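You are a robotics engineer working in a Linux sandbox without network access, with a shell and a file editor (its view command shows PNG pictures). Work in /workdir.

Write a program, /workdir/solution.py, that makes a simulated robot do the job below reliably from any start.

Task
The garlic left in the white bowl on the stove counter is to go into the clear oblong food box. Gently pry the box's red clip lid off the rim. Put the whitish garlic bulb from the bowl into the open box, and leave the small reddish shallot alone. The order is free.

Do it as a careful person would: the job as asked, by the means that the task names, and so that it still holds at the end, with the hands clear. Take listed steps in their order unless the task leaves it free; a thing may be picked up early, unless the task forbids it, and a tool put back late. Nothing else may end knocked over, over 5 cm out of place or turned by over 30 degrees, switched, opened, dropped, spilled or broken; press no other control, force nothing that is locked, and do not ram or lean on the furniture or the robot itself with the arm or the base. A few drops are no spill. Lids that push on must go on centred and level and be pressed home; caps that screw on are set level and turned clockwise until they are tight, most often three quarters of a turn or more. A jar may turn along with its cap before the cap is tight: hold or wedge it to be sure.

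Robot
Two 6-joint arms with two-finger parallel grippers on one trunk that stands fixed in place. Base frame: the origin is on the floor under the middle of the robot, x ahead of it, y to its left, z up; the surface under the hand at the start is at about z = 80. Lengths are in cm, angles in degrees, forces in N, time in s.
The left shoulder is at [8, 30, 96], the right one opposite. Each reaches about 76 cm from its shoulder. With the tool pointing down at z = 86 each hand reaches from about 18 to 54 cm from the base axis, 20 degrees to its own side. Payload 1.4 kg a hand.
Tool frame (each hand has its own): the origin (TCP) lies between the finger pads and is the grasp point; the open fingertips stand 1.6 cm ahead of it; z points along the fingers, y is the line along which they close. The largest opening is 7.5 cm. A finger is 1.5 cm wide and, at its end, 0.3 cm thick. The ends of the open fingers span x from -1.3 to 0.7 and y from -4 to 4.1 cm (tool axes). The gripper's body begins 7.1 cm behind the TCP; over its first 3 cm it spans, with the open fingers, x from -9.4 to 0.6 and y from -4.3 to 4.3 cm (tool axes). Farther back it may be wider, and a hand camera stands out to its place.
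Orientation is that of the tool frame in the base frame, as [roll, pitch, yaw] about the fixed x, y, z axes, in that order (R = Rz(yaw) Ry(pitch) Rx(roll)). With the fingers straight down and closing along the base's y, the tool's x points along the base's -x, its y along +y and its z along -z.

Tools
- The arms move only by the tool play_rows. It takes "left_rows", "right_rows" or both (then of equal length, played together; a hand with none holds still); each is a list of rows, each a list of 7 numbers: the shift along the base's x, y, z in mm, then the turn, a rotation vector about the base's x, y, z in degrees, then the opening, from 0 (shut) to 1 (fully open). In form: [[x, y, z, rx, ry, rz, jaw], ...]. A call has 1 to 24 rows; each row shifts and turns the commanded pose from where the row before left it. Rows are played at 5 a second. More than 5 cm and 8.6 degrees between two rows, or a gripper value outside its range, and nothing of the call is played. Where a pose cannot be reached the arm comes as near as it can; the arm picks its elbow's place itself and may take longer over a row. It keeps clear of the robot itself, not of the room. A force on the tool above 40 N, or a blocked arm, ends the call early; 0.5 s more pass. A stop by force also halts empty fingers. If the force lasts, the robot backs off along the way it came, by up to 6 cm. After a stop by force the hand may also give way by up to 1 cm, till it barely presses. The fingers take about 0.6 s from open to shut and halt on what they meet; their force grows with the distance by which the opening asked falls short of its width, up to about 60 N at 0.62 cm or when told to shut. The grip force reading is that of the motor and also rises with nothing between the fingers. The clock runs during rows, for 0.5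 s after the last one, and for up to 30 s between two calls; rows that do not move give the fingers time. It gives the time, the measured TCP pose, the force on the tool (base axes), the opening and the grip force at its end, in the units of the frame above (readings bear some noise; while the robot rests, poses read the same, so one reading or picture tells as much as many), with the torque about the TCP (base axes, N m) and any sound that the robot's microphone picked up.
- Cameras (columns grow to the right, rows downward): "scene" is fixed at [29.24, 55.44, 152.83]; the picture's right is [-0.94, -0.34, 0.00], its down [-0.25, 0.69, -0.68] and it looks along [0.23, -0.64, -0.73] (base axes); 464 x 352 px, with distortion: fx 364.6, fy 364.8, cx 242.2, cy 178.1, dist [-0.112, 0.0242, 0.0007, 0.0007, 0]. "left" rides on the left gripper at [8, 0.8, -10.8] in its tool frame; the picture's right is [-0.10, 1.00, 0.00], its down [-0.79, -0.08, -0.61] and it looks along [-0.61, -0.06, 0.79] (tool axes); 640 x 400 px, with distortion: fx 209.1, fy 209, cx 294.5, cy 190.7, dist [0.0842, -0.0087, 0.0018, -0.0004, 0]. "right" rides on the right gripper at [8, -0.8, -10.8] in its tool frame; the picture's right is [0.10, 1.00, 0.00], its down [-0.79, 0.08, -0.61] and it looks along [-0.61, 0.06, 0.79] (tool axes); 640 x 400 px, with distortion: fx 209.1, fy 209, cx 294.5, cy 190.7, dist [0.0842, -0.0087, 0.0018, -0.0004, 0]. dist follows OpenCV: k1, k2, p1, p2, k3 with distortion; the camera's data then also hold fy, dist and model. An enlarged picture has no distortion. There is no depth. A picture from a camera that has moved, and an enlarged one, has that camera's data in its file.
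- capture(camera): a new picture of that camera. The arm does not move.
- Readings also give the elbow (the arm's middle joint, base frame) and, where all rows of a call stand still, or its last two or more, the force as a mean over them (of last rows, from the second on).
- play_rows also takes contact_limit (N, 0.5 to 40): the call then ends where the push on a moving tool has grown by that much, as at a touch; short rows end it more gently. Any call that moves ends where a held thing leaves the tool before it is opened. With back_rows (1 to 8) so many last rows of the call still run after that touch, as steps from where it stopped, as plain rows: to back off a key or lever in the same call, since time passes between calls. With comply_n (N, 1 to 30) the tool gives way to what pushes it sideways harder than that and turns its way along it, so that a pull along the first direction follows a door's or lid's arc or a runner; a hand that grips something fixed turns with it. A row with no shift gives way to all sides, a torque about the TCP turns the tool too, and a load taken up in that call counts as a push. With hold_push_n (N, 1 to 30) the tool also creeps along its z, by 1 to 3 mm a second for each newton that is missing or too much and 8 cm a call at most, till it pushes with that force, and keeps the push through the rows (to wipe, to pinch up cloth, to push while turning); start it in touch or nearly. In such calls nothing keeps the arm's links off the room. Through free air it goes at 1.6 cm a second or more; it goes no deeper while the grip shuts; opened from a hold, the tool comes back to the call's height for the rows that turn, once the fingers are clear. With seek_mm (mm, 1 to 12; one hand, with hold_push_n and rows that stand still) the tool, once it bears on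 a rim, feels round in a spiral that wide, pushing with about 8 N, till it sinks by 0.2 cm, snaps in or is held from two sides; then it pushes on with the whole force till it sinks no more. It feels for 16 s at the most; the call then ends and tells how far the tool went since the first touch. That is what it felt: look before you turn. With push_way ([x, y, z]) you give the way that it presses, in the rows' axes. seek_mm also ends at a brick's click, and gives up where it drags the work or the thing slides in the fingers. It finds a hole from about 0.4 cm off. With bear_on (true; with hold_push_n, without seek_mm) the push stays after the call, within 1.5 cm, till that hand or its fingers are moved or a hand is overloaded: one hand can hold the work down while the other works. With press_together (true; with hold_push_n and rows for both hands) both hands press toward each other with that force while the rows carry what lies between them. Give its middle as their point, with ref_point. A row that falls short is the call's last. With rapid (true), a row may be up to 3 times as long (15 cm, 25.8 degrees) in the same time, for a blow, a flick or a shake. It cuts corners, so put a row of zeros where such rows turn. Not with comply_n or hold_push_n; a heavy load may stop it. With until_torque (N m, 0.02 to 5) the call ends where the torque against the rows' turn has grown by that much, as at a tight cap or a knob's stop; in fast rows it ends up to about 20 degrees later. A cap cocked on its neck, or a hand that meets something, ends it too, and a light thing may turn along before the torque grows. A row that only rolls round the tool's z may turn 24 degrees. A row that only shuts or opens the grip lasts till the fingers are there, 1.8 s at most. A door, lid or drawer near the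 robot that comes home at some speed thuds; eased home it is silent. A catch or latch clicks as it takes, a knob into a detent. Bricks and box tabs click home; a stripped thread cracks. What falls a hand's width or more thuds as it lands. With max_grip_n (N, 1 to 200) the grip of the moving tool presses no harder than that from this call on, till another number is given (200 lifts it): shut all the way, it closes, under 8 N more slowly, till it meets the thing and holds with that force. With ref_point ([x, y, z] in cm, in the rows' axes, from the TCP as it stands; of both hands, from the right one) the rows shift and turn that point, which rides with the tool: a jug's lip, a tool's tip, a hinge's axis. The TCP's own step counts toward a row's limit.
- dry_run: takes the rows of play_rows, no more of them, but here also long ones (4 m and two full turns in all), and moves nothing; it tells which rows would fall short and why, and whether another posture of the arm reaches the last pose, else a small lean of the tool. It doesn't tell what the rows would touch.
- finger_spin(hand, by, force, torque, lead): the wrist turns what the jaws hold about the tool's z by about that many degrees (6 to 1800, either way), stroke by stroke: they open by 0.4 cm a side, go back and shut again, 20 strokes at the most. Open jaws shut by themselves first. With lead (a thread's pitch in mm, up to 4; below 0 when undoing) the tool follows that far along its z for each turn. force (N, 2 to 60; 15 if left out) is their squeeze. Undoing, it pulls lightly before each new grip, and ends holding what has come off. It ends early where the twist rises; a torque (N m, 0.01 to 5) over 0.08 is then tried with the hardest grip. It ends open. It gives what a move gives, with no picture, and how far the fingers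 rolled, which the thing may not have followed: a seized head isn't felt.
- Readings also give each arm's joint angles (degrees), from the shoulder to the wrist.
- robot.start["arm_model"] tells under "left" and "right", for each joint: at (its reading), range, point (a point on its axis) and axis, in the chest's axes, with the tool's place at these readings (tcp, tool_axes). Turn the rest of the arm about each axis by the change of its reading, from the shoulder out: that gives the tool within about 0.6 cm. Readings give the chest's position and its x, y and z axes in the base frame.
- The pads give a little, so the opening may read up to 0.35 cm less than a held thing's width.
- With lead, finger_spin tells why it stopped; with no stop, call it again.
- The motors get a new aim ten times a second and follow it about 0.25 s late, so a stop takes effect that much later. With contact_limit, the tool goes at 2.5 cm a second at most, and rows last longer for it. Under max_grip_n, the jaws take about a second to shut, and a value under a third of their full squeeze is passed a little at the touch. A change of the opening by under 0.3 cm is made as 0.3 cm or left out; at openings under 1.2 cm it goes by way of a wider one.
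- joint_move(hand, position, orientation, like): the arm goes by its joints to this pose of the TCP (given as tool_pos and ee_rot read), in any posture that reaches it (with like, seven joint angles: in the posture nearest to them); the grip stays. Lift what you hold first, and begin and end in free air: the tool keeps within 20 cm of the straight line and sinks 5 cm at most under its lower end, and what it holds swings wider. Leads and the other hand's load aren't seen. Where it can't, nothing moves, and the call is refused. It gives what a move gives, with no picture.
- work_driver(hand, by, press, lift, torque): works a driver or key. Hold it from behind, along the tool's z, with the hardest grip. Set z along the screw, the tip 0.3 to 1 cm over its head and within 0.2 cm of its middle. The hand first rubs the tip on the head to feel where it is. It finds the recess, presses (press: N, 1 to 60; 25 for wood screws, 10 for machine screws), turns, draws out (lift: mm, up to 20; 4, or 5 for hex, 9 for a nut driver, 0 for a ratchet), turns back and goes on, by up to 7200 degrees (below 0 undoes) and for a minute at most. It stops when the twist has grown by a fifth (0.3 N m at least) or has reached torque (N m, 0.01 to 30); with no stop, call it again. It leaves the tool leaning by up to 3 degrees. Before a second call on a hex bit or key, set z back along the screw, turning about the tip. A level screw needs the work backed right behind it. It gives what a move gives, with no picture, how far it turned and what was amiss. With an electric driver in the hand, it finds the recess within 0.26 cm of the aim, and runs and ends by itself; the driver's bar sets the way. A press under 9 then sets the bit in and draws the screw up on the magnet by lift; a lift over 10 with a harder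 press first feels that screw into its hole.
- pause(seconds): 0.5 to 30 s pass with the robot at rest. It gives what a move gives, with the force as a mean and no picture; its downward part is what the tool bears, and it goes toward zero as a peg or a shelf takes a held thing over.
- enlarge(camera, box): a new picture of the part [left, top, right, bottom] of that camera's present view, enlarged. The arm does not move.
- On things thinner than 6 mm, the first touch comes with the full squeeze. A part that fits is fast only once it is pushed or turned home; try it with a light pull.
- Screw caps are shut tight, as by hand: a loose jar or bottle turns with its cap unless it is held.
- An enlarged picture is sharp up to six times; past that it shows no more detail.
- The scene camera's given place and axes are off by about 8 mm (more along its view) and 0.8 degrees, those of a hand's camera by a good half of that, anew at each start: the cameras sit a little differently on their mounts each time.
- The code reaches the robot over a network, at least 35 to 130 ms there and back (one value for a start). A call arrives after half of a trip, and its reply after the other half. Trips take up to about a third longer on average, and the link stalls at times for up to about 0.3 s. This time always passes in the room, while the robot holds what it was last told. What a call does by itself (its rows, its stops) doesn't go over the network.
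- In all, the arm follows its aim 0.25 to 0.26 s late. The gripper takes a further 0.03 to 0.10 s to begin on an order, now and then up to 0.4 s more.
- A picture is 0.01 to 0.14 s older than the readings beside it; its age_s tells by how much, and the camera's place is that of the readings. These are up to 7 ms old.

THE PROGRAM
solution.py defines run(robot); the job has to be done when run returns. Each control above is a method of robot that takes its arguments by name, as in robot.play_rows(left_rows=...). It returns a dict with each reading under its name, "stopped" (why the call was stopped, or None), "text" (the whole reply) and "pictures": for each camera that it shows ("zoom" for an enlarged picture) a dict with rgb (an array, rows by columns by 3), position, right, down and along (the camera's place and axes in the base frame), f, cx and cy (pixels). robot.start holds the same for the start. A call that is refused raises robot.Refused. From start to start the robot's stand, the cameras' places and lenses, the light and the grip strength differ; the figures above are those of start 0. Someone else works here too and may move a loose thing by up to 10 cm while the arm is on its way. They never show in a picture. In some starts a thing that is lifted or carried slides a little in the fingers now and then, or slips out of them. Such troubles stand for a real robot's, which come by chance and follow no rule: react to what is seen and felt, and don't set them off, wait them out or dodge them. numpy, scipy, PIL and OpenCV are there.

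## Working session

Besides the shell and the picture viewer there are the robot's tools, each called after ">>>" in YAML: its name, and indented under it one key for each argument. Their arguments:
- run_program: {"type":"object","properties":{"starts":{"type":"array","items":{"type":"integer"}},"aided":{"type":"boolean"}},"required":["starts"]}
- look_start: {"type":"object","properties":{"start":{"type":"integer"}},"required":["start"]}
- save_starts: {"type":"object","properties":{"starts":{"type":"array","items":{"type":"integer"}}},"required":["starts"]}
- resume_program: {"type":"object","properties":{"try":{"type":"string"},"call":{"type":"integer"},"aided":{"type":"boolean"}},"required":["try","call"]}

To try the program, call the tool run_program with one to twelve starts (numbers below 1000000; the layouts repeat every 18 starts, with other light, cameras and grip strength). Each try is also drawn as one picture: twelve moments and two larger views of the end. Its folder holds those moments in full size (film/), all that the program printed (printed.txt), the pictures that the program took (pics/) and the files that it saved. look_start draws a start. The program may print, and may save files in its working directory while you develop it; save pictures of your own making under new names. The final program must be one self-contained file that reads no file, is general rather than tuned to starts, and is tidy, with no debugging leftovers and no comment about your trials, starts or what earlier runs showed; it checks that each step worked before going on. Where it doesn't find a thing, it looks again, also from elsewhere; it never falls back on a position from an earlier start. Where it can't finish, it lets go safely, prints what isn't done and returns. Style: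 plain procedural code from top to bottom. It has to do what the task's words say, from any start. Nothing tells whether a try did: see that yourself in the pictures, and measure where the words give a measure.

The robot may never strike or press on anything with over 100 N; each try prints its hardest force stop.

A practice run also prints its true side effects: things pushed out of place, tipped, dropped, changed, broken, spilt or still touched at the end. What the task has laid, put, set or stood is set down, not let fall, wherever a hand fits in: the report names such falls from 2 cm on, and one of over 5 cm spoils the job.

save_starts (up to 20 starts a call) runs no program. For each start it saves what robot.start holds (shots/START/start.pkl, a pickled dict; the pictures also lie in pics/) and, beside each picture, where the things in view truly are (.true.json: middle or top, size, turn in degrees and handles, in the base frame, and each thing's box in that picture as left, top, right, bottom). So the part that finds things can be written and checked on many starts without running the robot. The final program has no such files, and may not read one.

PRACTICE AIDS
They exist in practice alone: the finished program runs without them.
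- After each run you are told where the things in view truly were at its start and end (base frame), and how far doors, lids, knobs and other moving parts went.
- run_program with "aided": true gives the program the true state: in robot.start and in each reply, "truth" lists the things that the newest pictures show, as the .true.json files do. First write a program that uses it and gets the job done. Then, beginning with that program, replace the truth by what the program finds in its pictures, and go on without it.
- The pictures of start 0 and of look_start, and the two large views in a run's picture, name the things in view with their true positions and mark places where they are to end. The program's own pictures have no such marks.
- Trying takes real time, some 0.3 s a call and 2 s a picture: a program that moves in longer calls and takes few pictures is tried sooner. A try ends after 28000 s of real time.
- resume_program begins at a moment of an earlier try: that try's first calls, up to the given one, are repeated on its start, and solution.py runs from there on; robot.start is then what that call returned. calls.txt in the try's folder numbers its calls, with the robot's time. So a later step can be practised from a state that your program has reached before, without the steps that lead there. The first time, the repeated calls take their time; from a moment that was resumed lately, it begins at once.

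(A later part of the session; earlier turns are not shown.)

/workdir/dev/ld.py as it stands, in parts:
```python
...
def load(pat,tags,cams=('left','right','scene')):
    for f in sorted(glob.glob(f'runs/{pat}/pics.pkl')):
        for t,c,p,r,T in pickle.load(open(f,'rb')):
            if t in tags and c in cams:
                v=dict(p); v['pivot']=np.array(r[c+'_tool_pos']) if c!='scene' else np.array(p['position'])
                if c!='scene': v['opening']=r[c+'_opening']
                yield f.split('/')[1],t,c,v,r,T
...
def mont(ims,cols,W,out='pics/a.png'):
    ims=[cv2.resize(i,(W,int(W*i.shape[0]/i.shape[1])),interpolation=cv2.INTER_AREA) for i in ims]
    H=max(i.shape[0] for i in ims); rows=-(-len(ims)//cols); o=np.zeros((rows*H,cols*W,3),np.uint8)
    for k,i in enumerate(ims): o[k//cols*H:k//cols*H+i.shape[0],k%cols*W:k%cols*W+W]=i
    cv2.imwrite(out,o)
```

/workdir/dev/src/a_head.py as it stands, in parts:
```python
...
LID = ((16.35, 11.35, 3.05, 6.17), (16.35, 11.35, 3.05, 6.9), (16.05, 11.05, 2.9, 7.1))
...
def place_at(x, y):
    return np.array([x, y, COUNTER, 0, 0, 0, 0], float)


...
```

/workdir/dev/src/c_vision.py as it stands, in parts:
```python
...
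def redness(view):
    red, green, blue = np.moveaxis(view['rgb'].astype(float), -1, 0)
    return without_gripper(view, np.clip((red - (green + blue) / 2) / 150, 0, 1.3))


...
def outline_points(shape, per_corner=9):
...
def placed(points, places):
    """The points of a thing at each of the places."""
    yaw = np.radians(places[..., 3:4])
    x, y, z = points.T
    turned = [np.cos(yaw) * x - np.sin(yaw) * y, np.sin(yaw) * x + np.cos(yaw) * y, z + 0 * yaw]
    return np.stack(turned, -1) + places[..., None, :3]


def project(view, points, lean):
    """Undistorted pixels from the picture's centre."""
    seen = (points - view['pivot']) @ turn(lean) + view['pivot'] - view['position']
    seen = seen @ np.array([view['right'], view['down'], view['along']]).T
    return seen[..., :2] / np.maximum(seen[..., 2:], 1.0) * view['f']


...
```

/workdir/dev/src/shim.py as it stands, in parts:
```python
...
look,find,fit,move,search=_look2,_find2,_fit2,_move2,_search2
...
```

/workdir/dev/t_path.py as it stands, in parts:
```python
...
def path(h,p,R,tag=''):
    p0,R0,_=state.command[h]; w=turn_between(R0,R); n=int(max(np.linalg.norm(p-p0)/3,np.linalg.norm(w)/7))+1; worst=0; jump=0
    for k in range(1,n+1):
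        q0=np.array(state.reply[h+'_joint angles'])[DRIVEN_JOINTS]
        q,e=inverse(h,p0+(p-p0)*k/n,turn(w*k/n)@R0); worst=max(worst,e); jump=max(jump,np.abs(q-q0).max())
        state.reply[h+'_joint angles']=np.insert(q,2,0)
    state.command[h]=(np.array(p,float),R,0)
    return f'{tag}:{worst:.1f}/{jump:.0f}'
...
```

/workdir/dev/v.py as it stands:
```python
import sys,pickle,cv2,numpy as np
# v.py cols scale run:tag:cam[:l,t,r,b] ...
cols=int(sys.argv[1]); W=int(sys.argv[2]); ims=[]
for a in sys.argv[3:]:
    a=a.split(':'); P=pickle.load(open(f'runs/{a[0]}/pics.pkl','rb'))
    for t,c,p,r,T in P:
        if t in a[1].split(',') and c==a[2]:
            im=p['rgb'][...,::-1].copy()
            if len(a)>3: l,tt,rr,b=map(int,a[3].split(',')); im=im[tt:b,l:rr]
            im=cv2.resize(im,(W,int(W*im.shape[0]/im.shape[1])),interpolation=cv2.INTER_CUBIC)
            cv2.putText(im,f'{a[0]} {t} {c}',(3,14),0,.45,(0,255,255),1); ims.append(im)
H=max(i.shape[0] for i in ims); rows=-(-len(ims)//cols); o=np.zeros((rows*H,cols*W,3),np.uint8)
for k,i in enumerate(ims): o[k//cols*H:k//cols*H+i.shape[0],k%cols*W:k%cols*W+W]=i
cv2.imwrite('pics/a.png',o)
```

View /workdir/runs/021_start3/film.png

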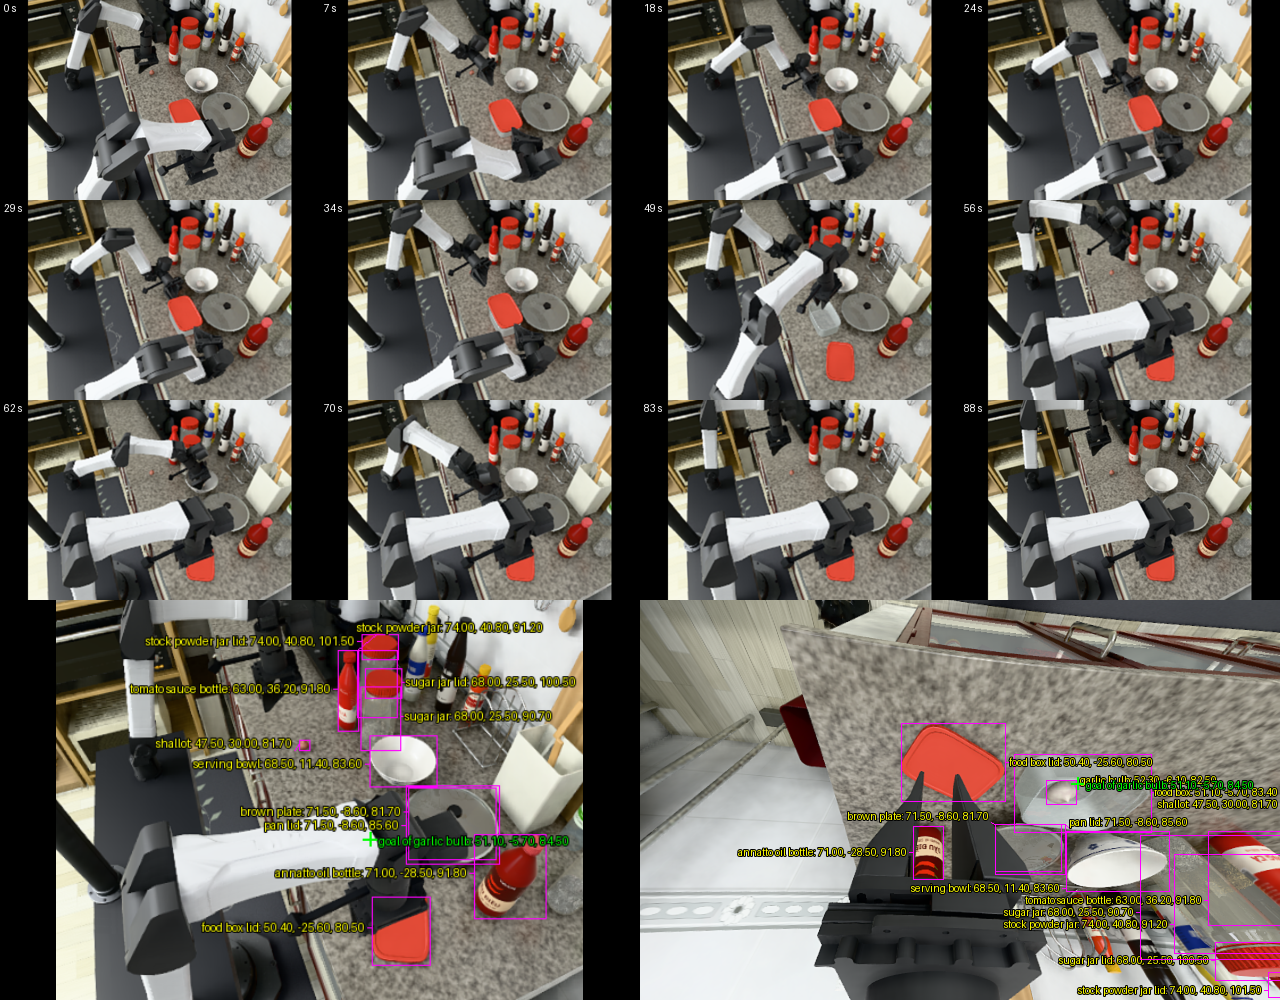

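>>> run_program:
  starts: [0,1,4,5,7,8]
  aided: true

```text
start 0: the program ran to its end; ended at 87 s after 62 calls; force stops 0; side effects: none; picture: runs/022_start0/film.png
truly, at the start (base frame, cm): food box middle [51.5, -6.0, 83.4], turned -90.0 degrees; garlic bulb middle [68.5, 11.4, 83.5], turned -90.0 degrees; shallot middle [47.5, 30.0, 81.7], turned -90.0 degrees; tomato sauce bottle middle [63.0, 36.2, 91.8], turned -90.0 degrees; food box lid middle [51.5, -6.0, 86.6], turned -90.0 degrees; sugar jar middle [68.0, 25.5, 90.7], turned -90.0 degrees; sugar jar lid middle [68.0, 25.5, 100.5], turned -90.0 degrees; annatto oil bottle middle [71.0, -28.5, 91.8], turned -90.0 degrees; serving bowl middle [68.5, 11.4, 83.6], turned -90.0 degrees; stock powder jar middle [74.0, 40.8, 91.2], turned -90.0 degrees; stock powder jar lid middle [74.0, 40.8, 101.5], turned -90.0 degrees; pan lid middle [71.5, -8.6, 85.6], turned -90.0 degrees; brown plate middle [71.5, -8.6, 81.7], turned -90.0 degrees
truly, at the end (base frame, cm): food box middle [51.3, -6.1, 83.4], turned -90.0 degrees; garlic bulb middle [52.4, -7.0, 82.5], turned -88.0 degrees; shallot middle [47.5, 30.0, 81.7], turned -90.0 degrees; food box lid middle [52.0, -28.1, 80.5], turned -116.0 degrees; tomato sauce bottle middle [63.0, 36.2, 91.8], turned -90.0 degrees; sugar jar lid middle [68.0, 25.5, 100.5], turned -90.0 degrees; sugar jar middle [68.0, 25.5, 90.7], turned -90.0 degrees; annatto oil bottle middle [71.0, -28.5, 91.8], turned -90.0 degrees; stock powder jar lid middle [74.0, 40.8, 101.5], turned -90.0 degrees; stock powder jar middle [74.0, 40.8, 91.2], turned -90.0 degrees; serving bowl middle [68.5, 11.4, 83.6], turned -90.0 degrees; pan lid middle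 [71.5, -8.6, 85.6], turned -90.0 degrees; brown plate middle [71.5, -8.6, 81.7], turned -90.0 degrees
25 pry_lid pop 0.42
79 park  STOP ["left hand out of reach, approached as far as the arm can: row 2 (row 2: the arm can't take that pose f
True
t 87.1 looks 12

start 1: the program ran to its end; ended at 87 s after 60 calls; force stops 0; side effects: none; picture: runs/022_start1/film.png
truly, at the start (base frame, cm): food box middle [46.5, -11.0, 83.4], turned -90.0 degrees; garlic bulb middle [63.5, 6.4, 83.5], turned -90.0 degrees; shallot middle [42.5, 25.0, 81.7], turned -90.0 degrees; tomato sauce bottle middle [58.0, 31.2, 91.8], turned -90.0 degrees; food box lid middle [46.5, -11.0, 86.6], turned -90.0 degrees; sugar jar middle [63.0, 20.5, 90.7], turned -90.0 degrees; annatto oil bottle middle [66.0, -33.5, 91.8], turned -90.0 degrees; sugar jar lid middle [63.0, 20.5, 100.5], turned -90.0 degrees; stock powder jar middle [69.0, 35.8, 91.2], turned -90.0 degrees; pan lid middle [66.5, -13.6, 85.6], turned -90.0 degrees; brown plate middle [66.5, -13.6, 81.7], turned -90.0 degrees; stock powder jar lid middle [69.0, 35.8, 101.5], turned -90.0 degrees; serving bowl middle [63.5, 6.4, 83.6], turned -90.0 degrees; hob right zone button middle [60.0, 64.0, 86.0], slid to -0.0 (shut 0.0, open 0.2); salt jar middle [81.0, -39.3, 89.9], turned -90.0 degrees; salt jar lid middle [81.0, -39.3, 99.0], turned -90.0 degrees
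truly, at the end (base frame, cm): food box middle [46.7, -10.5, 83.4], turned -91.0 degrees; garlic bulb middle [48.0, -11.5, 82.5], turned -83.0 degrees; shallot middle [42.5, 25.0, 81.7], turned -90.0 degrees; food box lid middle [47.5, -33.5, 80.5], turned -116.0 degrees; tomato sauce bottle middle [58.0, 31.2, 91.8], turned -90.0 degrees; sugar jar lid middle [63.0, 20.5, 100.5], turned -90.0 degrees; sugar jar middle [63.0, 20.5, 90.7], turned -90.0 degrees; annatto oil bottle middle [66.0, -33.5, 91.8], turned -90.0 degrees; stock powder jar lid middle [69.0, 35.8, 101.5], turned -90.0 degrees; stock powder jar middle [69.0, 35.8, 91.2], turned -90.0 degrees; pan lid middle [66.5, -13.6, 85.6], turned -90.0 degrees; brown plate middle [66.5, -13.6, 81.7], turned -90.0 degrees; serving bowl middle [63.5, 6.4, 83.6], turned -90.0 degrees; hob right zone button middle [60.0, 64.0, 86.0], slid to -0.0 (shut 0.0, open 0.2); salt jar lid middle [81.0, -39.3, 99.0], turned -90.0 degrees
truly, parts that move: hob right zone button slides from 0 (shut) to 2 (open) mm: -0 at the start, -0 to -0 on the way, -0 at the end
25 pry_lid pop 0.41
79 park  STOP ["left hand out of reach, approached as far as the arm can: row 1 (row 1: the arm can't take that pose f
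True
t 86.8 looks 12

start 4: the program ran to its end; ended at 89 s after 61 calls; force stops 0; side effects: none; picture: runs/022_start4/film.png
truly, at the start (base frame, cm): food box middle [46.5, -11.0, 83.4], turned -90.0 degrees; garlic bulb middle [63.5, 6.4, 83.5], turned -90.0 degrees; shallot middle [42.5, 25.0, 81.7], turned -90.0 degrees; tomato sauce bottle middle [58.0, 31.2, 91.8], turned -90.0 degrees; food box lid middle [46.5, -11.0, 86.6], turned -90.0 degrees; sugar jar middle [63.0, 20.5, 90.7], turned -90.0 degrees; annatto oil bottle middle [66.0, -33.5, 91.8], turned -90.0 degrees; sugar jar lid middle [63.0, 20.5, 100.5], turned -90.0 degrees; stock powder jar middle [69.0, 35.8, 91.2], turned -90.0 degrees; pan lid middle [66.5, -13.6, 85.6], turned -90.0 degrees; brown plate middle [66.5, -13.6, 81.7], turned -90.0 degrees; stock powder jar lid middle [69.0, 35.8, 101.5], turned -90.0 degrees; serving bowl middle [63.5, 6.4, 83.6], turned -90.0 degrees; hob right zone button middle [60.0, 64.0, 86.0], slid to -0.0 (shut 0.0, open 0.2); salt jar middle [81.0, -39.3, 89.9], turned -90.0 degrees; cooking wine bottle middle [83.0, 36.5, 92.3], turned -90.0 degrees
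truly, at the end (base frame, cm): food box middle [46.6, -10.9, 83.4], turned -93.0 degrees; garlic bulb middle [47.6, -11.3, 82.5], turned -87.0 degrees; food box lid middle [46.8, -33.5, 80.5], turned -119.0 degrees; tomato sauce bottle middle [58.0, 31.2, 91.8], turned -90.0 degrees; sugar jar lid middle [63.0, 20.5, 100.5], turned -90.0 degrees; sugar jar middle [63.0, 20.5, 90.7], turned -90.0 degrees; annatto oil bottle middle [66.0, -33.5, 91.8], turned -90.0 degrees; stock powder jar lid middle [69.0, 35.8, 101.5], turned -90.0 degrees; stock powder jar middle [69.0, 35.8, 91.2], turned -90.0 degrees; pan lid middle [66.5, -13.6, 85.6], turned -90.0 degrees; brown plate middle [66.5, -13.6, 81.7], turned -90.0 degrees; serving bowl middle [63.5, 6.4, 83.6], turned -90.0 degrees; salt jar lid middle [81.0, -39.3, 99.0], turned -90.0 degrees; salt jar middle [81.0, -39.3, 89.9], turned -90.0 degrees
truly, parts that move: hob right zone button slides from 0 (shut) to 2 (open) mm: -0 at the start, -0 to -0 on the way, -0 at the end
25 pry_lid pop 0.41
80 park  STOP ["left hand out of reach, approached as far as the arm can: row 1 (row 1: the arm can't take that pose f
True
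t 88.5 looks 12

start 5: the program ran to its end; ended at 139 s after 101 calls; force stops 0; side effects: stove bowl was pushed out of place; garlic was dropped, not set down; garlic bulb was let fall 8 cm into its place; picture: runs/022_start5/film.png
truly, at the start (base frame, cm): food box middle [51.5, -11.0, 83.4], turned -90.0 degrees; garlic bulb middle [68.5, 6.4, 83.5], turned -90.0 degrees; shallot middle [47.5, 25.0, 81.7], turned -90.0 degrees; food box lid middle [51.5, -11.0, 86.6], turned -90.0 degrees; tomato sauce bottle middle [63.0, 31.2, 91.8], turned -90.0 degrees; sugar jar middle [68.0, 20.5, 90.7], turned -90.0 degrees; annatto oil bottle middle [71.0, -33.5, 91.8], turned -90.0 degrees; sugar jar lid middle [68.0, 20.5, 100.5], turned -90.0 degrees; stock powder jar middle [74.0, 35.8, 91.2], turned -90.0 degrees; pan lid middle [71.5, -13.6, 85.6], turned -90.0 degrees; brown plate middle [71.5, -13.6, 81.7], turned -90.0 degrees; stock powder jar lid middle [74.0, 35.8, 101.5], turned -90.0 degrees; serving bowl middle [68.5, 6.4, 83.6], turned -90.0 degrees; hob right zone button middle [65.0, 64.0, 86.0], slid to -0.0 (shut 0.0, open 0.2)
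truly, at the end (base frame, cm): food box middle [51.5, -10.1, 83.4], turned -90.0 degrees; garlic bulb middle [58.3, -3.7, 82.1], turned 99.0 degrees; sugar jar lid middle [68.1, 21.1, 100.5], turned -90.0 degrees; sugar jar middle [68.1, 21.1, 90.7], turned -90.0 degrees; serving bowl middle [64.9, 8.9, 83.6], turned -127.0 degrees; food box lid middle [39.8, -29.1, 80.5], turned -98.0 degrees; tomato sauce bottle middle [63.0, 31.2, 91.8], turned -90.0 degrees; shallot middle [47.5, 25.0, 81.7], turned -90.0 degrees; stock powder jar lid middle [74.0, 35.8, 101.5], turned -90.0 degrees; stock powder jar middle [74.0, 35.8, 91.2], turned -90.0 degrees; pan lid middle [71.5, -13.6, 85.6], turned -90.0 degrees; annatto oil bottle middle [71.0, -33.5, 91.8], turned -90.0 degrees; brown plate middle [71.5, -13.6, 81.7], turned -90.0 degrees; cooking wine bottle middle [88.0, 36.5, 92.3], turned -90.0 degrees; dark soy sauce bottle middle [95.0, 28.0, 95.0], turned -90.0 degrees; lid rack middle [97.0, 9.0, 89.4], turned -90.0 degrees
truly, parts that move: hob right zone button slides from 0 (shut) to 2 (open) mm: -0 at the start, -0 to -0 on the way, -0 at the end
28 pry_lid pop 0.4
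48 let_go_of_lid  STOP ['right hand out of reach, approached as far as the arm can: row 3 (row 3: joint 4 at its end (1 is at t
73 sight_box  STOP stopped in row 7 (left hand): the held thing left the tool; the commanded pose is now the measured one
False
t 139.2 looks 25

start 7: the program ran to its end; ended at 91 s after 67 calls; force stops 0; side effects: none; picture: runs/022_start7/film.png
truly, at the start (base frame, cm): food box middle [46.5, -11.0, 83.4], turned -90.0 degrees; garlic bulb middle [63.5, 6.4, 83.5], turned -90.0 degrees; shallot middle [42.5, 25.0, 81.7], turned -90.0 degrees; tomato sauce bottle middle [58.0, 31.2, 91.8], turned -90.0 degrees; food box lid middle [46.5, -11.0, 86.6], turned -90.0 degrees; sugar jar middle [63.0, 20.5, 90.7], turned -90.0 degrees; annatto oil bottle middle [66.0, -33.5, 91.8], turned -90.0 degrees; sugar jar lid middle [63.0, 20.5, 100.5], turned -90.0 degrees; stock powder jar middle [69.0, 35.8, 91.2], turned -90.0 degrees; pan lid middle [66.5, -13.6, 85.6], turned -90.0 degrees; brown plate middle [66.5, -13.6, 81.7], turned -90.0 degrees; stock powder jar lid middle [69.0, 35.8, 101.5], turned -90.0 degrees; serving bowl middle [63.5, 6.4, 83.6], turned -90.0 degrees; hob right zone button middle [60.0, 64.0, 86.0], slid to -0.0 (shut 0.0, open 0.2); salt jar middle [81.0, -39.3, 89.9], turned -90.0 degrees; salt jar lid middle [81.0, -39.3, 99.0], turned -90.0 degrees
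truly, at the end (base frame, cm): food box middle [46.5, -10.5, 83.4], turned -91.0 degrees; garlic bulb middle [47.9, -11.3, 82.5], turned -84.0 degrees; food box lid middle [47.8, -31.8, 80.5], turned -117.0 degrees; tomato sauce bottle middle [58.0, 31.2, 91.8], turned -90.0 degrees; sugar jar lid middle [63.0, 20.5, 100.5], turned -90.0 degrees; sugar jar middle [63.0, 20.5, 90.7], turned -90.0 degrees; annatto oil bottle middle [66.0, -33.5, 91.8], turned -90.0 degrees; stock powder jar lid middle [69.0, 35.8, 101.5], turned -90.0 degrees; stock powder jar middle [69.0, 35.8, 91.2], turned -90.0 degrees; pan lid middle [66.5, -13.6, 85.6], turned -90.0 degrees; brown plate middle [66.5, -13.6, 81.7], turned -90.0 degrees; serving bowl middle [63.5, 6.4, 83.6], turned -90.0 degrees; salt jar lid middle [81.0, -39.3, 99.0], turned -90.0 degrees
truly, parts that move: hob right zone button slides from 0 (shut) to 2 (open) mm: -0 at the start, -0 to -0 on the way, -0 at the end
30 pry_lid pop 1.96
84 park  STOP ["left hand out of reach, approached as far as the arm can: row 2 (row 2: the arm can't take that pose f
True
t 91.4 looks 12

start 8: the program ran to its end; ended at 86 s after 62 calls; force stops 0; side effects: none; picture: runs/022_start8/film.png
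truly, at the start (base frame, cm): food box middle [51.5, -11.0, 83.4], turned -90.0 degrees; garlic bulb middle [68.5, 6.4, 83.5], turned -90.0 degrees; shallot middle [47.5, 25.0, 81.7], turned -90.0 degrees; food box lid middle [51.5, -11.0, 86.6], turned -90.0 degrees; tomato sauce bottle middle [63.0, 31.2, 91.8], turned -90.0 degrees; sugar jar middle [68.0, 20.5, 90.7], turned -90.0 degrees; annatto oil bottle middle [71.0, -33.5, 91.8], turned -90.0 degrees; sugar jar lid middle [68.0, 20.5, 100.5], turned -90.0 degrees; stock powder jar middle [74.0, 35.8, 91.2], turned -90.0 degrees; pan lid middle [71.5, -13.6, 85.6], turned -90.0 degrees; brown plate middle [71.5, -13.6, 81.7], turned -90.0 degrees; stock powder jar lid middle [74.0, 35.8, 101.5], turned -90.0 degrees; serving bowl middle [68.5, 6.4, 83.6], turned -90.0 degrees; hob right zone button middle [65.0, 64.0, 86.0], slid to -0.0 (shut 0.0, open 0.2)
truly, at the end (base frame, cm): food box middle [51.3, -10.9, 83.4], turned -89.0 degrees; garlic bulb middle [52.3, -10.9, 82.5], turned -85.0 degrees; shallot middle [47.5, 25.0, 81.7], turned -90.0 degrees; food box lid middle [52.3, -32.4, 80.5], turned -118.0 degrees; tomato sauce bottle middle [63.0, 31.2, 91.8], turned -90.0 degrees; sugar jar lid middle [68.0, 20.5, 100.5], turned -90.0 degrees; sugar jar middle [68.0, 20.5, 90.7], turned -90.0 degrees; annatto oil bottle middle [71.0, -33.5, 91.8], turned -90.0 degrees; stock powder jar lid middle [74.0, 35.8, 101.5], turned -90.0 degrees; stock powder jar middle [74.0, 35.8, 91.2], turned -90.0 degrees; pan lid middle [71.5, -13.6, 85.6], turned -90.0 degrees; brown plate middle [71.5, -13.6, 81.7], turned -90.0 degrees; serving bowl middle [68.5, 6.4, 83.6], turned -90.0 degrees
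truly, parts that move: hob right zone button slides from 0 (shut) to 2 (open) mm: -0 at the start, -0 to -0 on the way, -0 at the end
24 pry_lid pop 0.41
78 park  STOP ["left hand out of reach, approached as far as the arm can: row 2 (row 2: the arm can't take that pose f
True
t 85.8 looks 12
```

```bash
cd /workdir; sed 's/ B\[[^G]*G/ G/' runs/022_start5/log.txt | cut -c1-170 | awk 'NR<14 || NR>44' | head -90; python dev/v.py 4 420 022_start5:0survey,1survey,2survey,3survey:right 022_start5:1survey,2survey,3survey:left; python - <<'E'
import pickle
P=pickle.load(open('runs/022_start5/pics.pkl','rb'))
print([(t,c,T['serving bowl']['centre'][:2]) for t,c,p,r,T in P])
E
```

```text
1.2 run l[39.6 29.7 95.9] o0.0 F[-5.1 -0.7 -4.4] r[ 39.5 -30.4  95.8] o0.0 F[-1.4  0.  -3. ]  G[68.5  6.4 83.5] 
2.3 survey r[ 43.  -26.3 101. ] o0.0 F[-8.6 -0.6 -4.8]  G[68.5  6.4 83.5] 
look 0survey right
  find serving bowl [-0.4 -1.4  0.5  0.7 -2.1 -0.8 -0. ] [0.21, 0.9, 0.9, 0.9, 0.72]
3.6 survey r[ 43.  -26.3 101. ] o0.0 F[-5.1 -1.6 -2.7]  G[68.5  6.4 83.5] 
look 1survey right
  find food box lid None [0.39, 0.47, 0.28, 0.33, 0.45]
5.4 park r[ 38.2 -29.7  99.9] o0.0 F[4.4 0.8 2.2]  G[68.5  6.4 83.5] 
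7.0 survey l[ 44.9  17.2 101.2] o0.0 F[-7.9  2.8 -4. ]  G[68.5  6.4 83.5] 
look 2survey left
  find food box lid [-0.5 -0.4  0.4 -1.7  0.6  0.4 -0.2] [0.26, 1.0]
10.6 open_box l[46.6  1.9 95.5] o0.0 F[1.  0.  2.5] r[ 45.9 -24.3  95.4] o0.0 F[ 0.7 -0.2  1.5]  G[68.5  6.4 83.5] 
11.3 sight_lid r[ 45.9 -24.3  95.3] o0.0 F[ 0.2 -1.   1.6]  G[68.5  6.4 83.5] 
46.8 let_go_of_lid r[ 36.1 -42.2  84. ] o2.26 F[-1.6  4.9  1.7]  G[68.5  6.4 83.5] 
47.9 let_go_of_lid r[ 36.  -42.   88.8] o2.26 F[ 0.7 -1.4 -2.4]  G[68.5  6.4 83.5]  STOP ['right hand out of reach, approached as far as the arm can: row 3 (row 3: joint 
51.0 inspect_box r[ 47.8 -12.9 100.4] o2.26 F[-9.6 -4.3 -4.6]  G[68.5  6.4 83.5] 
look 7inspect_box right
  find food box [-1.1 -0.5  0.3 -2.  -1.9 -1.   0. ] [1.0]
53.1 park r[ 38.4 -30.1 100.3] o2.26 F[5.9 0.6 2.2]  G[68.5  6.4 83.5] 
54.1 move_garlic l[46.3  3.6 95. ] o0.0 F[ 1.1  0.4 -1. ]  G[68.5  6.4 83.5] 
57.0 sight_bowl l[ 48.9  12.7 101.8] o0.0 F[ 4.1 -1.6  0.3]  G[68.5  6.4 83.5] 
look 8sight_bowl left
  find serving bowl [-1.2 -0.3  1.3  1.3 -0.2  0.8 -0. ] [1.0]
58.8 sight_bowl l[58.4  9.2 99.6] o0.0 F[-11.    4.9  -6.1]  G[68.5  6.4 83.5] 
look 9sight_bowl left
  find serving bowl [-0.7  0.   1.2  1.2  0.1  0.8 -0. ] [1.0]
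  garlic [-1.   0.3] from centre [-0.3  0.3] 0.61
60.9 grip_garlic l[65.3  7.3 92.8] o6.39 F[-15.1   4.9  -3.4]  G[68.5  6.4 83.5] 
61.9 grip_garlic l[65.7  7.4 92.5] o6.39 F[ 7.8 -3.6  2.7]  G[68.5  6.4 83.5] 
look 10grip_garlic left
  fit serving bowl [-0.4  0.1  1.   1.5 -0.4 -0.3 -0.3] d [ 0.3  0.1 -0.1] 0.94
64.4 grip_garlic l[67.4  6.8 84.4] o6.39 F[ 0.9 -0.4  1.7]  G[68.5  6.4 83.5] 
68.2 grip_garlic l[67.8  6.7 84. ] o4.06 F[-3.9  1.3  0.5]  G[68.8  6.3 83.5] 
70.1 grip_garlic l[65.4  7.6 90.7] o4.06 F[-2.1  0.6 -1.6]  G[66.5  7.2 90.2] 
73.1 sight_box l[51.1 -3.2 91.7] o1.12 F[-0.9  1.7  0.5]  G[58.3 -3.7 82.1]  STOP stopped in row 7 (left hand): the held thing left the tool; the commanded pose is now th
look 11sight_box left
  find food box [-0.4 -0.3  1.1  0.3 -0.3  0.3 -0.1] [0.9, 0.45, 0.4, 0.29, 0.9]
74.3 move_garlic l[51.  -3.1 91.7] o0.0 F[-2.   2.7 -0.7]  G[58.3 -3.7 82.1] 
76.3 sight_bowl l[ 49.   13.6 102.9] o0.0 F[ 1.9 -2.1 -0.5]  G[58.3 -3.7 82.1] 
look 12sight_bowl left
  find serving bowl [-1.3 -0.1  1.2  3.7 -0.1  1.1 -0.1] [0.97]
77.8 sight_bowl l[58.3  9.8 99.6] o0.0 F[-12.4   3.9  -5.2]  G[58.3 -3.7 82.1] 
look 13sight_bowl left
  find serving bowl [-0.7 -0.   1.2  2.5 -0.1  0.4 -0.1] [1.0]
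  garlic [5.3 9.5] from centre [-4.2 -0.6] 0.24
78.8 move_garlic l[58.3  9.8 99.7] o0.0 F[-7.4  2.9 -3. ]  G[58.3 -3.7 82.1] 
80.1 sight_bowl l[ 48.5  13.7 103. ] o0.0 F[ 6.1 -3.   3.6]  G[58.3 -3.7 82.1] 
look 14sight_bowl left
  find serving bowl [-1.3  0.   1.3  3.3 -0.1  1.  -0.1] [0.99]
81.8 sight_bowl l[58.6  9.8 99.8] o0.0 F[-1.5  0.3 -0.4]  G[58.3 -3.7 82.1] 
look 15sight_bowl left
  find serving bowl [-0.7  0.   1.2  0.4  0.1  0.8 -0. ] [1.0]
  garlic [ 8.  14.3] from centre [-1.5  4.2] 0.25
83.5 grip_garlic l[64.3 11.2 93.3] o6.32 F[ 2.9 -2.3  1.6]  G[58.3 -3.7 82.1] 
84.3 grip_garlic l[64.4 11.2 92.6] o6.32 F[ 2.8 -1.9  2.2]  G[58.3 -3.7 82.1] 
look 16grip_garlic left
  fit serving bowl [-0.5  0.2  1.   0.6 -0.3 -0.4 -0.2] d [ 0.2  0.2 -0.2] 0.89
86.9 grip_garlic l[67.  10.2 85.4] o6.32 F[-1.  -1.4  1.8]  G[58.3 -3.7 82.1] 
92.4 grip_garlic l[66.5 10.3 84.2] o0.0 F[-4.4  0.8  1.3]  G[58.3 -3.7 82.1] 
94.0 grip_garlic l[66.7  9.6 84.3] o6.32 F[ 6.  -3.5  2.4]  G[58.3 -3.7 82.1] 
96.0 grip_garlic l[64.2 11.1 91.2] o6.35 F[-8.3  2.4 -3.3]  G[58.3 -3.7 82.1] 
97.5 move_garlic l[64.2 11.1 91.8] o0.0 F[ 3.7 -2.  -0.5]  G[58.3 -3.7 82.1] 
99.5 sight_bowl l[ 48.7  13.7 103. ] o0.0 F[ 7.3 -2.9  3.3]  G[58.3 -3.7 82.1] 
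look 17sight_bowl left
  find serving bowl [-1.2 -0.1  1.1 -2.9  0.2  0.9  0. ] [0.97]
101.1 sight_bowl l[57.3 11.  99.6] o0.0 F[-11.8   4.1  -5.1]  G[58.3 -3.7 82.1] 
look 18sight_bowl left
  find serving bowl [-0.7  0.   1.2 -2.3 -0.2  0.5 -0. ] [0.97]
  garlic [ 4.2 13. ] from centre [-4.2  1.2] 0.28
102.4 grip_garlic l[60.5 10.  93.1] o6.35 F[-14.1   4.9  -3.1]  G[58.3 -3.7 82.1] 
103.2 grip_garlic l[60.6  9.8 92.6] o6.35 F[-14.    4.   -2.8]  G[58.3 -3.7 82.1] 
look 19grip_garlic left
  fit serving bowl [-0.5 -0.1  1.  -2.3 -0.4 -0.4 -0. ] d [ 0.2 -0.1 -0.3] 0.95
105.7 grip_garlic l[63.6  9.  85.7] o6.35 F[-0.9  0.6  4. ]  G[58.3 -3.7 82.1] 
111.2 grip_garlic l[62.9  9.3 84.3] o0.0 F[-5.7  2.5  0.4]  G[58.3 -3.7 82.1] 
113.6 grip_garlic l[63.6  9.  84.8] o6.35 F[ 4.1 -2.2 -0.2]  G[58.3 -3.7 82.1] 
115.6 grip_garlic l[60.4 10.  91.6] o6.35 F[-3.6  2.5 -4.2]  G[58.3 -3.7 82.1] 
116.7 move_garlic l[60.4 10.  92.2] o0.0 F[ 6.4 -1.9  1. ]  G[58.3 -3.7 82.1] 
118.6 sight_bowl l[ 47.5  15.1 103.1] o0.0 F[ 5.3 -3.2  3.7]  G[58.3 -3.7 82.1] 
look 20sight_bowl left
  find serving bowl [-1.2  0.1  1.2 -6.   0.4  0.8  0.1] [0.99]
120.1 sight_bowl l[57.6 11.1 99.6] o0.0 F[-11.7   4.3  -4.8]  G[58.3 -3.7 82.1] 
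look 21sight_bowl left
  find serving bowl [-0.8 -0.2  1.  -7.   0.1  1.1  0.1] [0.99]
  garlic [ 5.1 15.2] from centre [-2.4  3.6] 0.25
121.4 grip_garlic l[61.3 11.9 93.3] o6.42 F[-8.9  2.9 -1.4]  G[58.3 -3.7 82.1] 
122.2 grip_garlic l[61.6 12.  92.1] o6.42 F[-13.5   3.3  -2.4]  G[58.3 -3.7 82.1] 
look 22grip_garlic left
  fit serving bowl [-0.4  0.2  0.8 -7.  -0.1 -0.7  0.1] d [ 0.4  0.4 -0.1] 0.91
124.6 grip_garlic l[64.5 11.2 85.9] o6.39 F[-6.8  1.6  3.7]  G[58.3 -3.7 82.1] 
[('0survey', 'right', [68.5, 6.4]), ('1survey', 'right', [68.5, 6.4]), ('2survey', 'left', [68.5, 6.4]), ('3sight_lid', 'right', [68.5, 6.4]), ('4reach_lid_end', 'right', [68.5, 6.4]), ('5sight_lid', 'left', [68.5, 6.4]), ('6reach_lid_end', 'left', [68.5, 6.4]), ('7inspect_box', 'right', [68.5, 6.4]), ('8sight_bowl', 'left', [68.5, 6.4]), ('9sight_bowl', 'left', [68.5, 6.4]), ('10grip_garlic', 'left', [68.5, 6.4]), ('11sight_box', 'left', [68.5, 6.4]), ('12sight_bowl', 'left', [68.5, 6.4]), ('13sight_bowl', 'left', [68.5, 6.4]), ('14sight_bowl', 'left', [68.5, 6.4]), ('15sight_bowl', 'left', [68.5, 6.4]), ('16grip_garlic', 'left', [68.5, 6.4]), ('17sight_bowl', 'left', [67.4, 8.1]), ('18sight_bowl', 'left', [67.4, 8.1]), ('19grip_garlic', 'left', [67.4, 8.1]), ('20sight_bowl', 'left', [66.6, 8.1]), ('21sight_bowl', 'left', [66.6, 8.1]), ('22grip_garlic', 'left', [66.6, 8.1]), ('23sight_bowl', 'left', [64.9, 8.9]), ('24sight_bowl', 'left', [64.9, 8.9])]
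```

```bash
cd /workdir; python dev/v.py 2 800 022_start5:1survey:right 022_start5:11sight_box,12sight_bowl,13sight_bowl:left
```

```text
(no output)
```

View /workdir/pics/a.png

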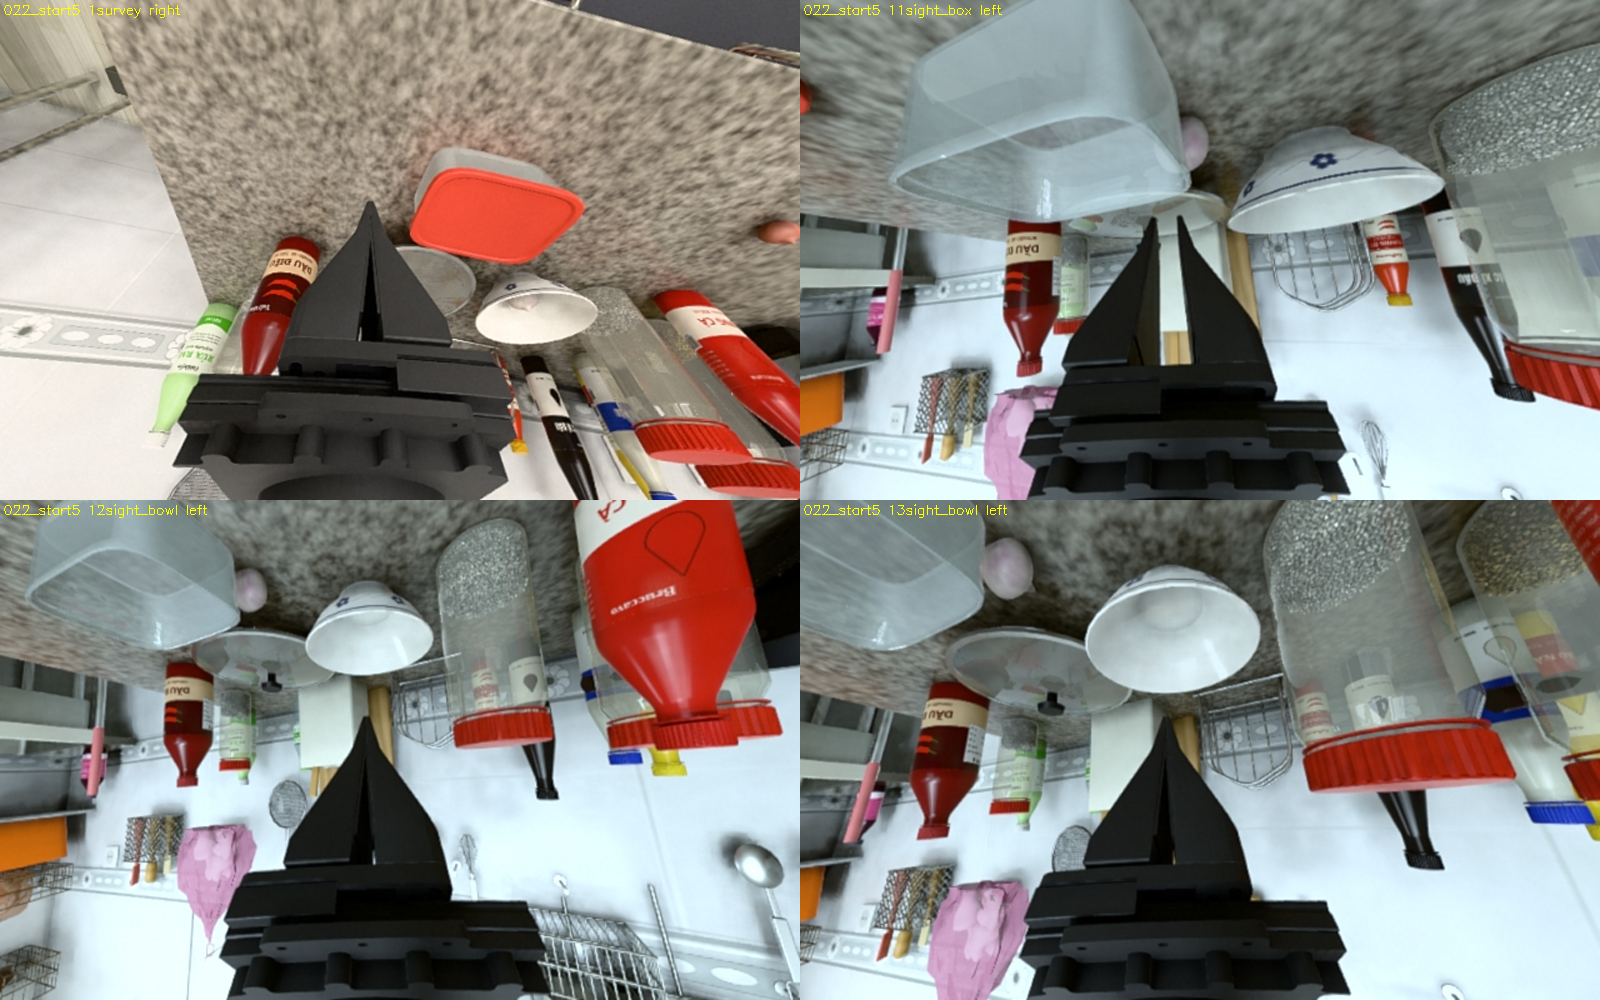

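```bash
cd /workdir; cat > dev/t2.py <<'E'
import sys,time,re,glob,pickle; sys.path.insert(0,'dev')
from ld import mont
for f in 'a_head','b_arms','c_vision': exec(open(f'dev/src/{f}.py').read())
np.set_printoptions(precision=1,suppress=True,linewidth=170)
def views(pat,tag,cam=None):
    for f in sorted(glob.glob(f'runs/{pat}/pics.pkl')):
        for t,c,v,r,T in pickle.load(open(f,'rb')):
            if re.fullmatch(r'\d+('+tag+')',t) and cam in(None,c): yield f.split('/')[1]+' '+t+' '+c[0],v,{k:np.array(x['centre']) for k,x in T.items()}
E
cat > /tmp/t.py <<'E'
import sys; sys.path.insert(0,'dev')
from t2 import *
for n,v,T in views('02[12]*','survey','right'):
    if ' 1s' not in n: continue
    im=redness(v); P,S=search(v,im,LID,place_at(55,0),36,1.5,range(-90,90,15)); o=[]
    for k in range(6):
        o.append(f"{P[0,[0,1,3]]-np.r_[T['food box lid'][:2],0]}{S[0]:.2f}"); m=np.linalg.norm(P[:,:2]-P[0,:2],axis=1)>3; P=P[m]; S=S[m]
    print(n,*o)
E
python /tmp/t.py
```

```text
021_start3 1survey r [2.  1.5 0. ]0.98 [  5.   3. -30.]0.84 [  2.   6. -75.]0.70 [  5.   -1.5 -45. ]0.65 [ 5.   7.5 75. ]0.63 [  0.5  -1.5 -15. ]0.63
022_start0 1survey r [-1.  0.  0.]1.03 [  2.   -1.5 -30. ]0.89 [ -2.5  -3.  -15. ]0.71 [  2.   3. -90.]0.70 [ -1.    4.5 -90. ]0.66 [ -4.    1.5 -45. ]0.54
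022_start1 1survey r [-0.5  0.5  0. ]0.93 [  2.5  -1.  -45. ]0.77 [ -2.   -2.5 -15. ]0.73 [ 2.5  3.5 45. ]0.64 [  1.  -4. -45.]0.53 [ -0.5   5.  -90. ]0.52
022_start4 1survey r [-0.5  0.5  0. ]0.98 [ -3.5  -1.  -15. ]0.74 [  1.   -2.5 -45. ]0.71 [  1.    3.5 -90. ]0.70 [ -2.   5. -90.]0.62 [-2. -4.  0.]0.58
022_start5 1survey r [  2.   2. -45.]0.83 [ -1.    0.5 -45. ]0.82 [ -1.   5. -90.]0.73 [ 2.   6.5 60. ]0.70 [ -4.   2. -45.]0.58 [  3.5  -1.  -60. ]0.55
022_start7 1survey r [  1.    0.5 -15. ]0.95 [  4.  -1. -45.]0.84 [ 4.   3.5 45. ]0.70 [ -0.5  -2.5 -30. ]0.69 [  1.   5. -90.]0.64 [ -2.   2. -30.]0.55
022_start8 1survey r [  0.5   0.5 -45. ]0.62 [ -2.5   2.  -30. ]0.57 [-1.  5. 75.]0.50 [ -4.  -1. -30.]0.47 [  2.    3.5 -30. ]0.46 [  2.   -2.5 -45. ]0.44
```

```bash
cd /workdir; cat > /tmp/t.py <<'E'
import sys; sys.path.insert(0,'dev')
from t2 import *
ims=[]
for n,v,T in views('022_start[58]','survey','right'):
    if ' 1s' not in n: continue
    im=redness(v); P,S=search(v,im,LID,place_at(*T['food box lid'][:2]),3,1.5,range(-90,90,15))
    print(n,[(int(y),round(float(S[P[:,3]==y].max()),2)) for y in range(-90,90,15)])
    o=cv2.cvtColor(np.clip(np.nan_to_num(im,nan=.3)*190,0,255).astype(np.uint8),8)
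    for y,col in((0,(0,255,0)),(-45,(0,0,255))):
        for u in project(v,placed(outline_points(LID),P[P[:,3]==y][0]),[0,0,0]): cv2.circle(o,(int(u[0]+v['cx']),int(u[1]+v['cy'])),1,col,-1)
    ims.append(o[80:280,250:570])
mont(ims,2,640)
E
python /tmp/t.py
```

```text
022_start5 1survey r [(-90, 0.6), (-75, 0.61), (-60, 0.72), (-45, 0.84), (-30, 0.86), (-15, 0.82), (0, 0.76), (15, 0.66), (30, 0.61), (45, 0.54), (60, 0.49), (75, 0.56)]
022_start8 1survey r [(-90, 0.46), (-75, 0.47), (-60, 0.59), (-45, 0.63), (-30, 0.64), (-15, 0.56), (0, 0.58), (15, 0.51), (30, 0.48), (45, 0.42), (60, 0.44), (75, 0.45)]
```

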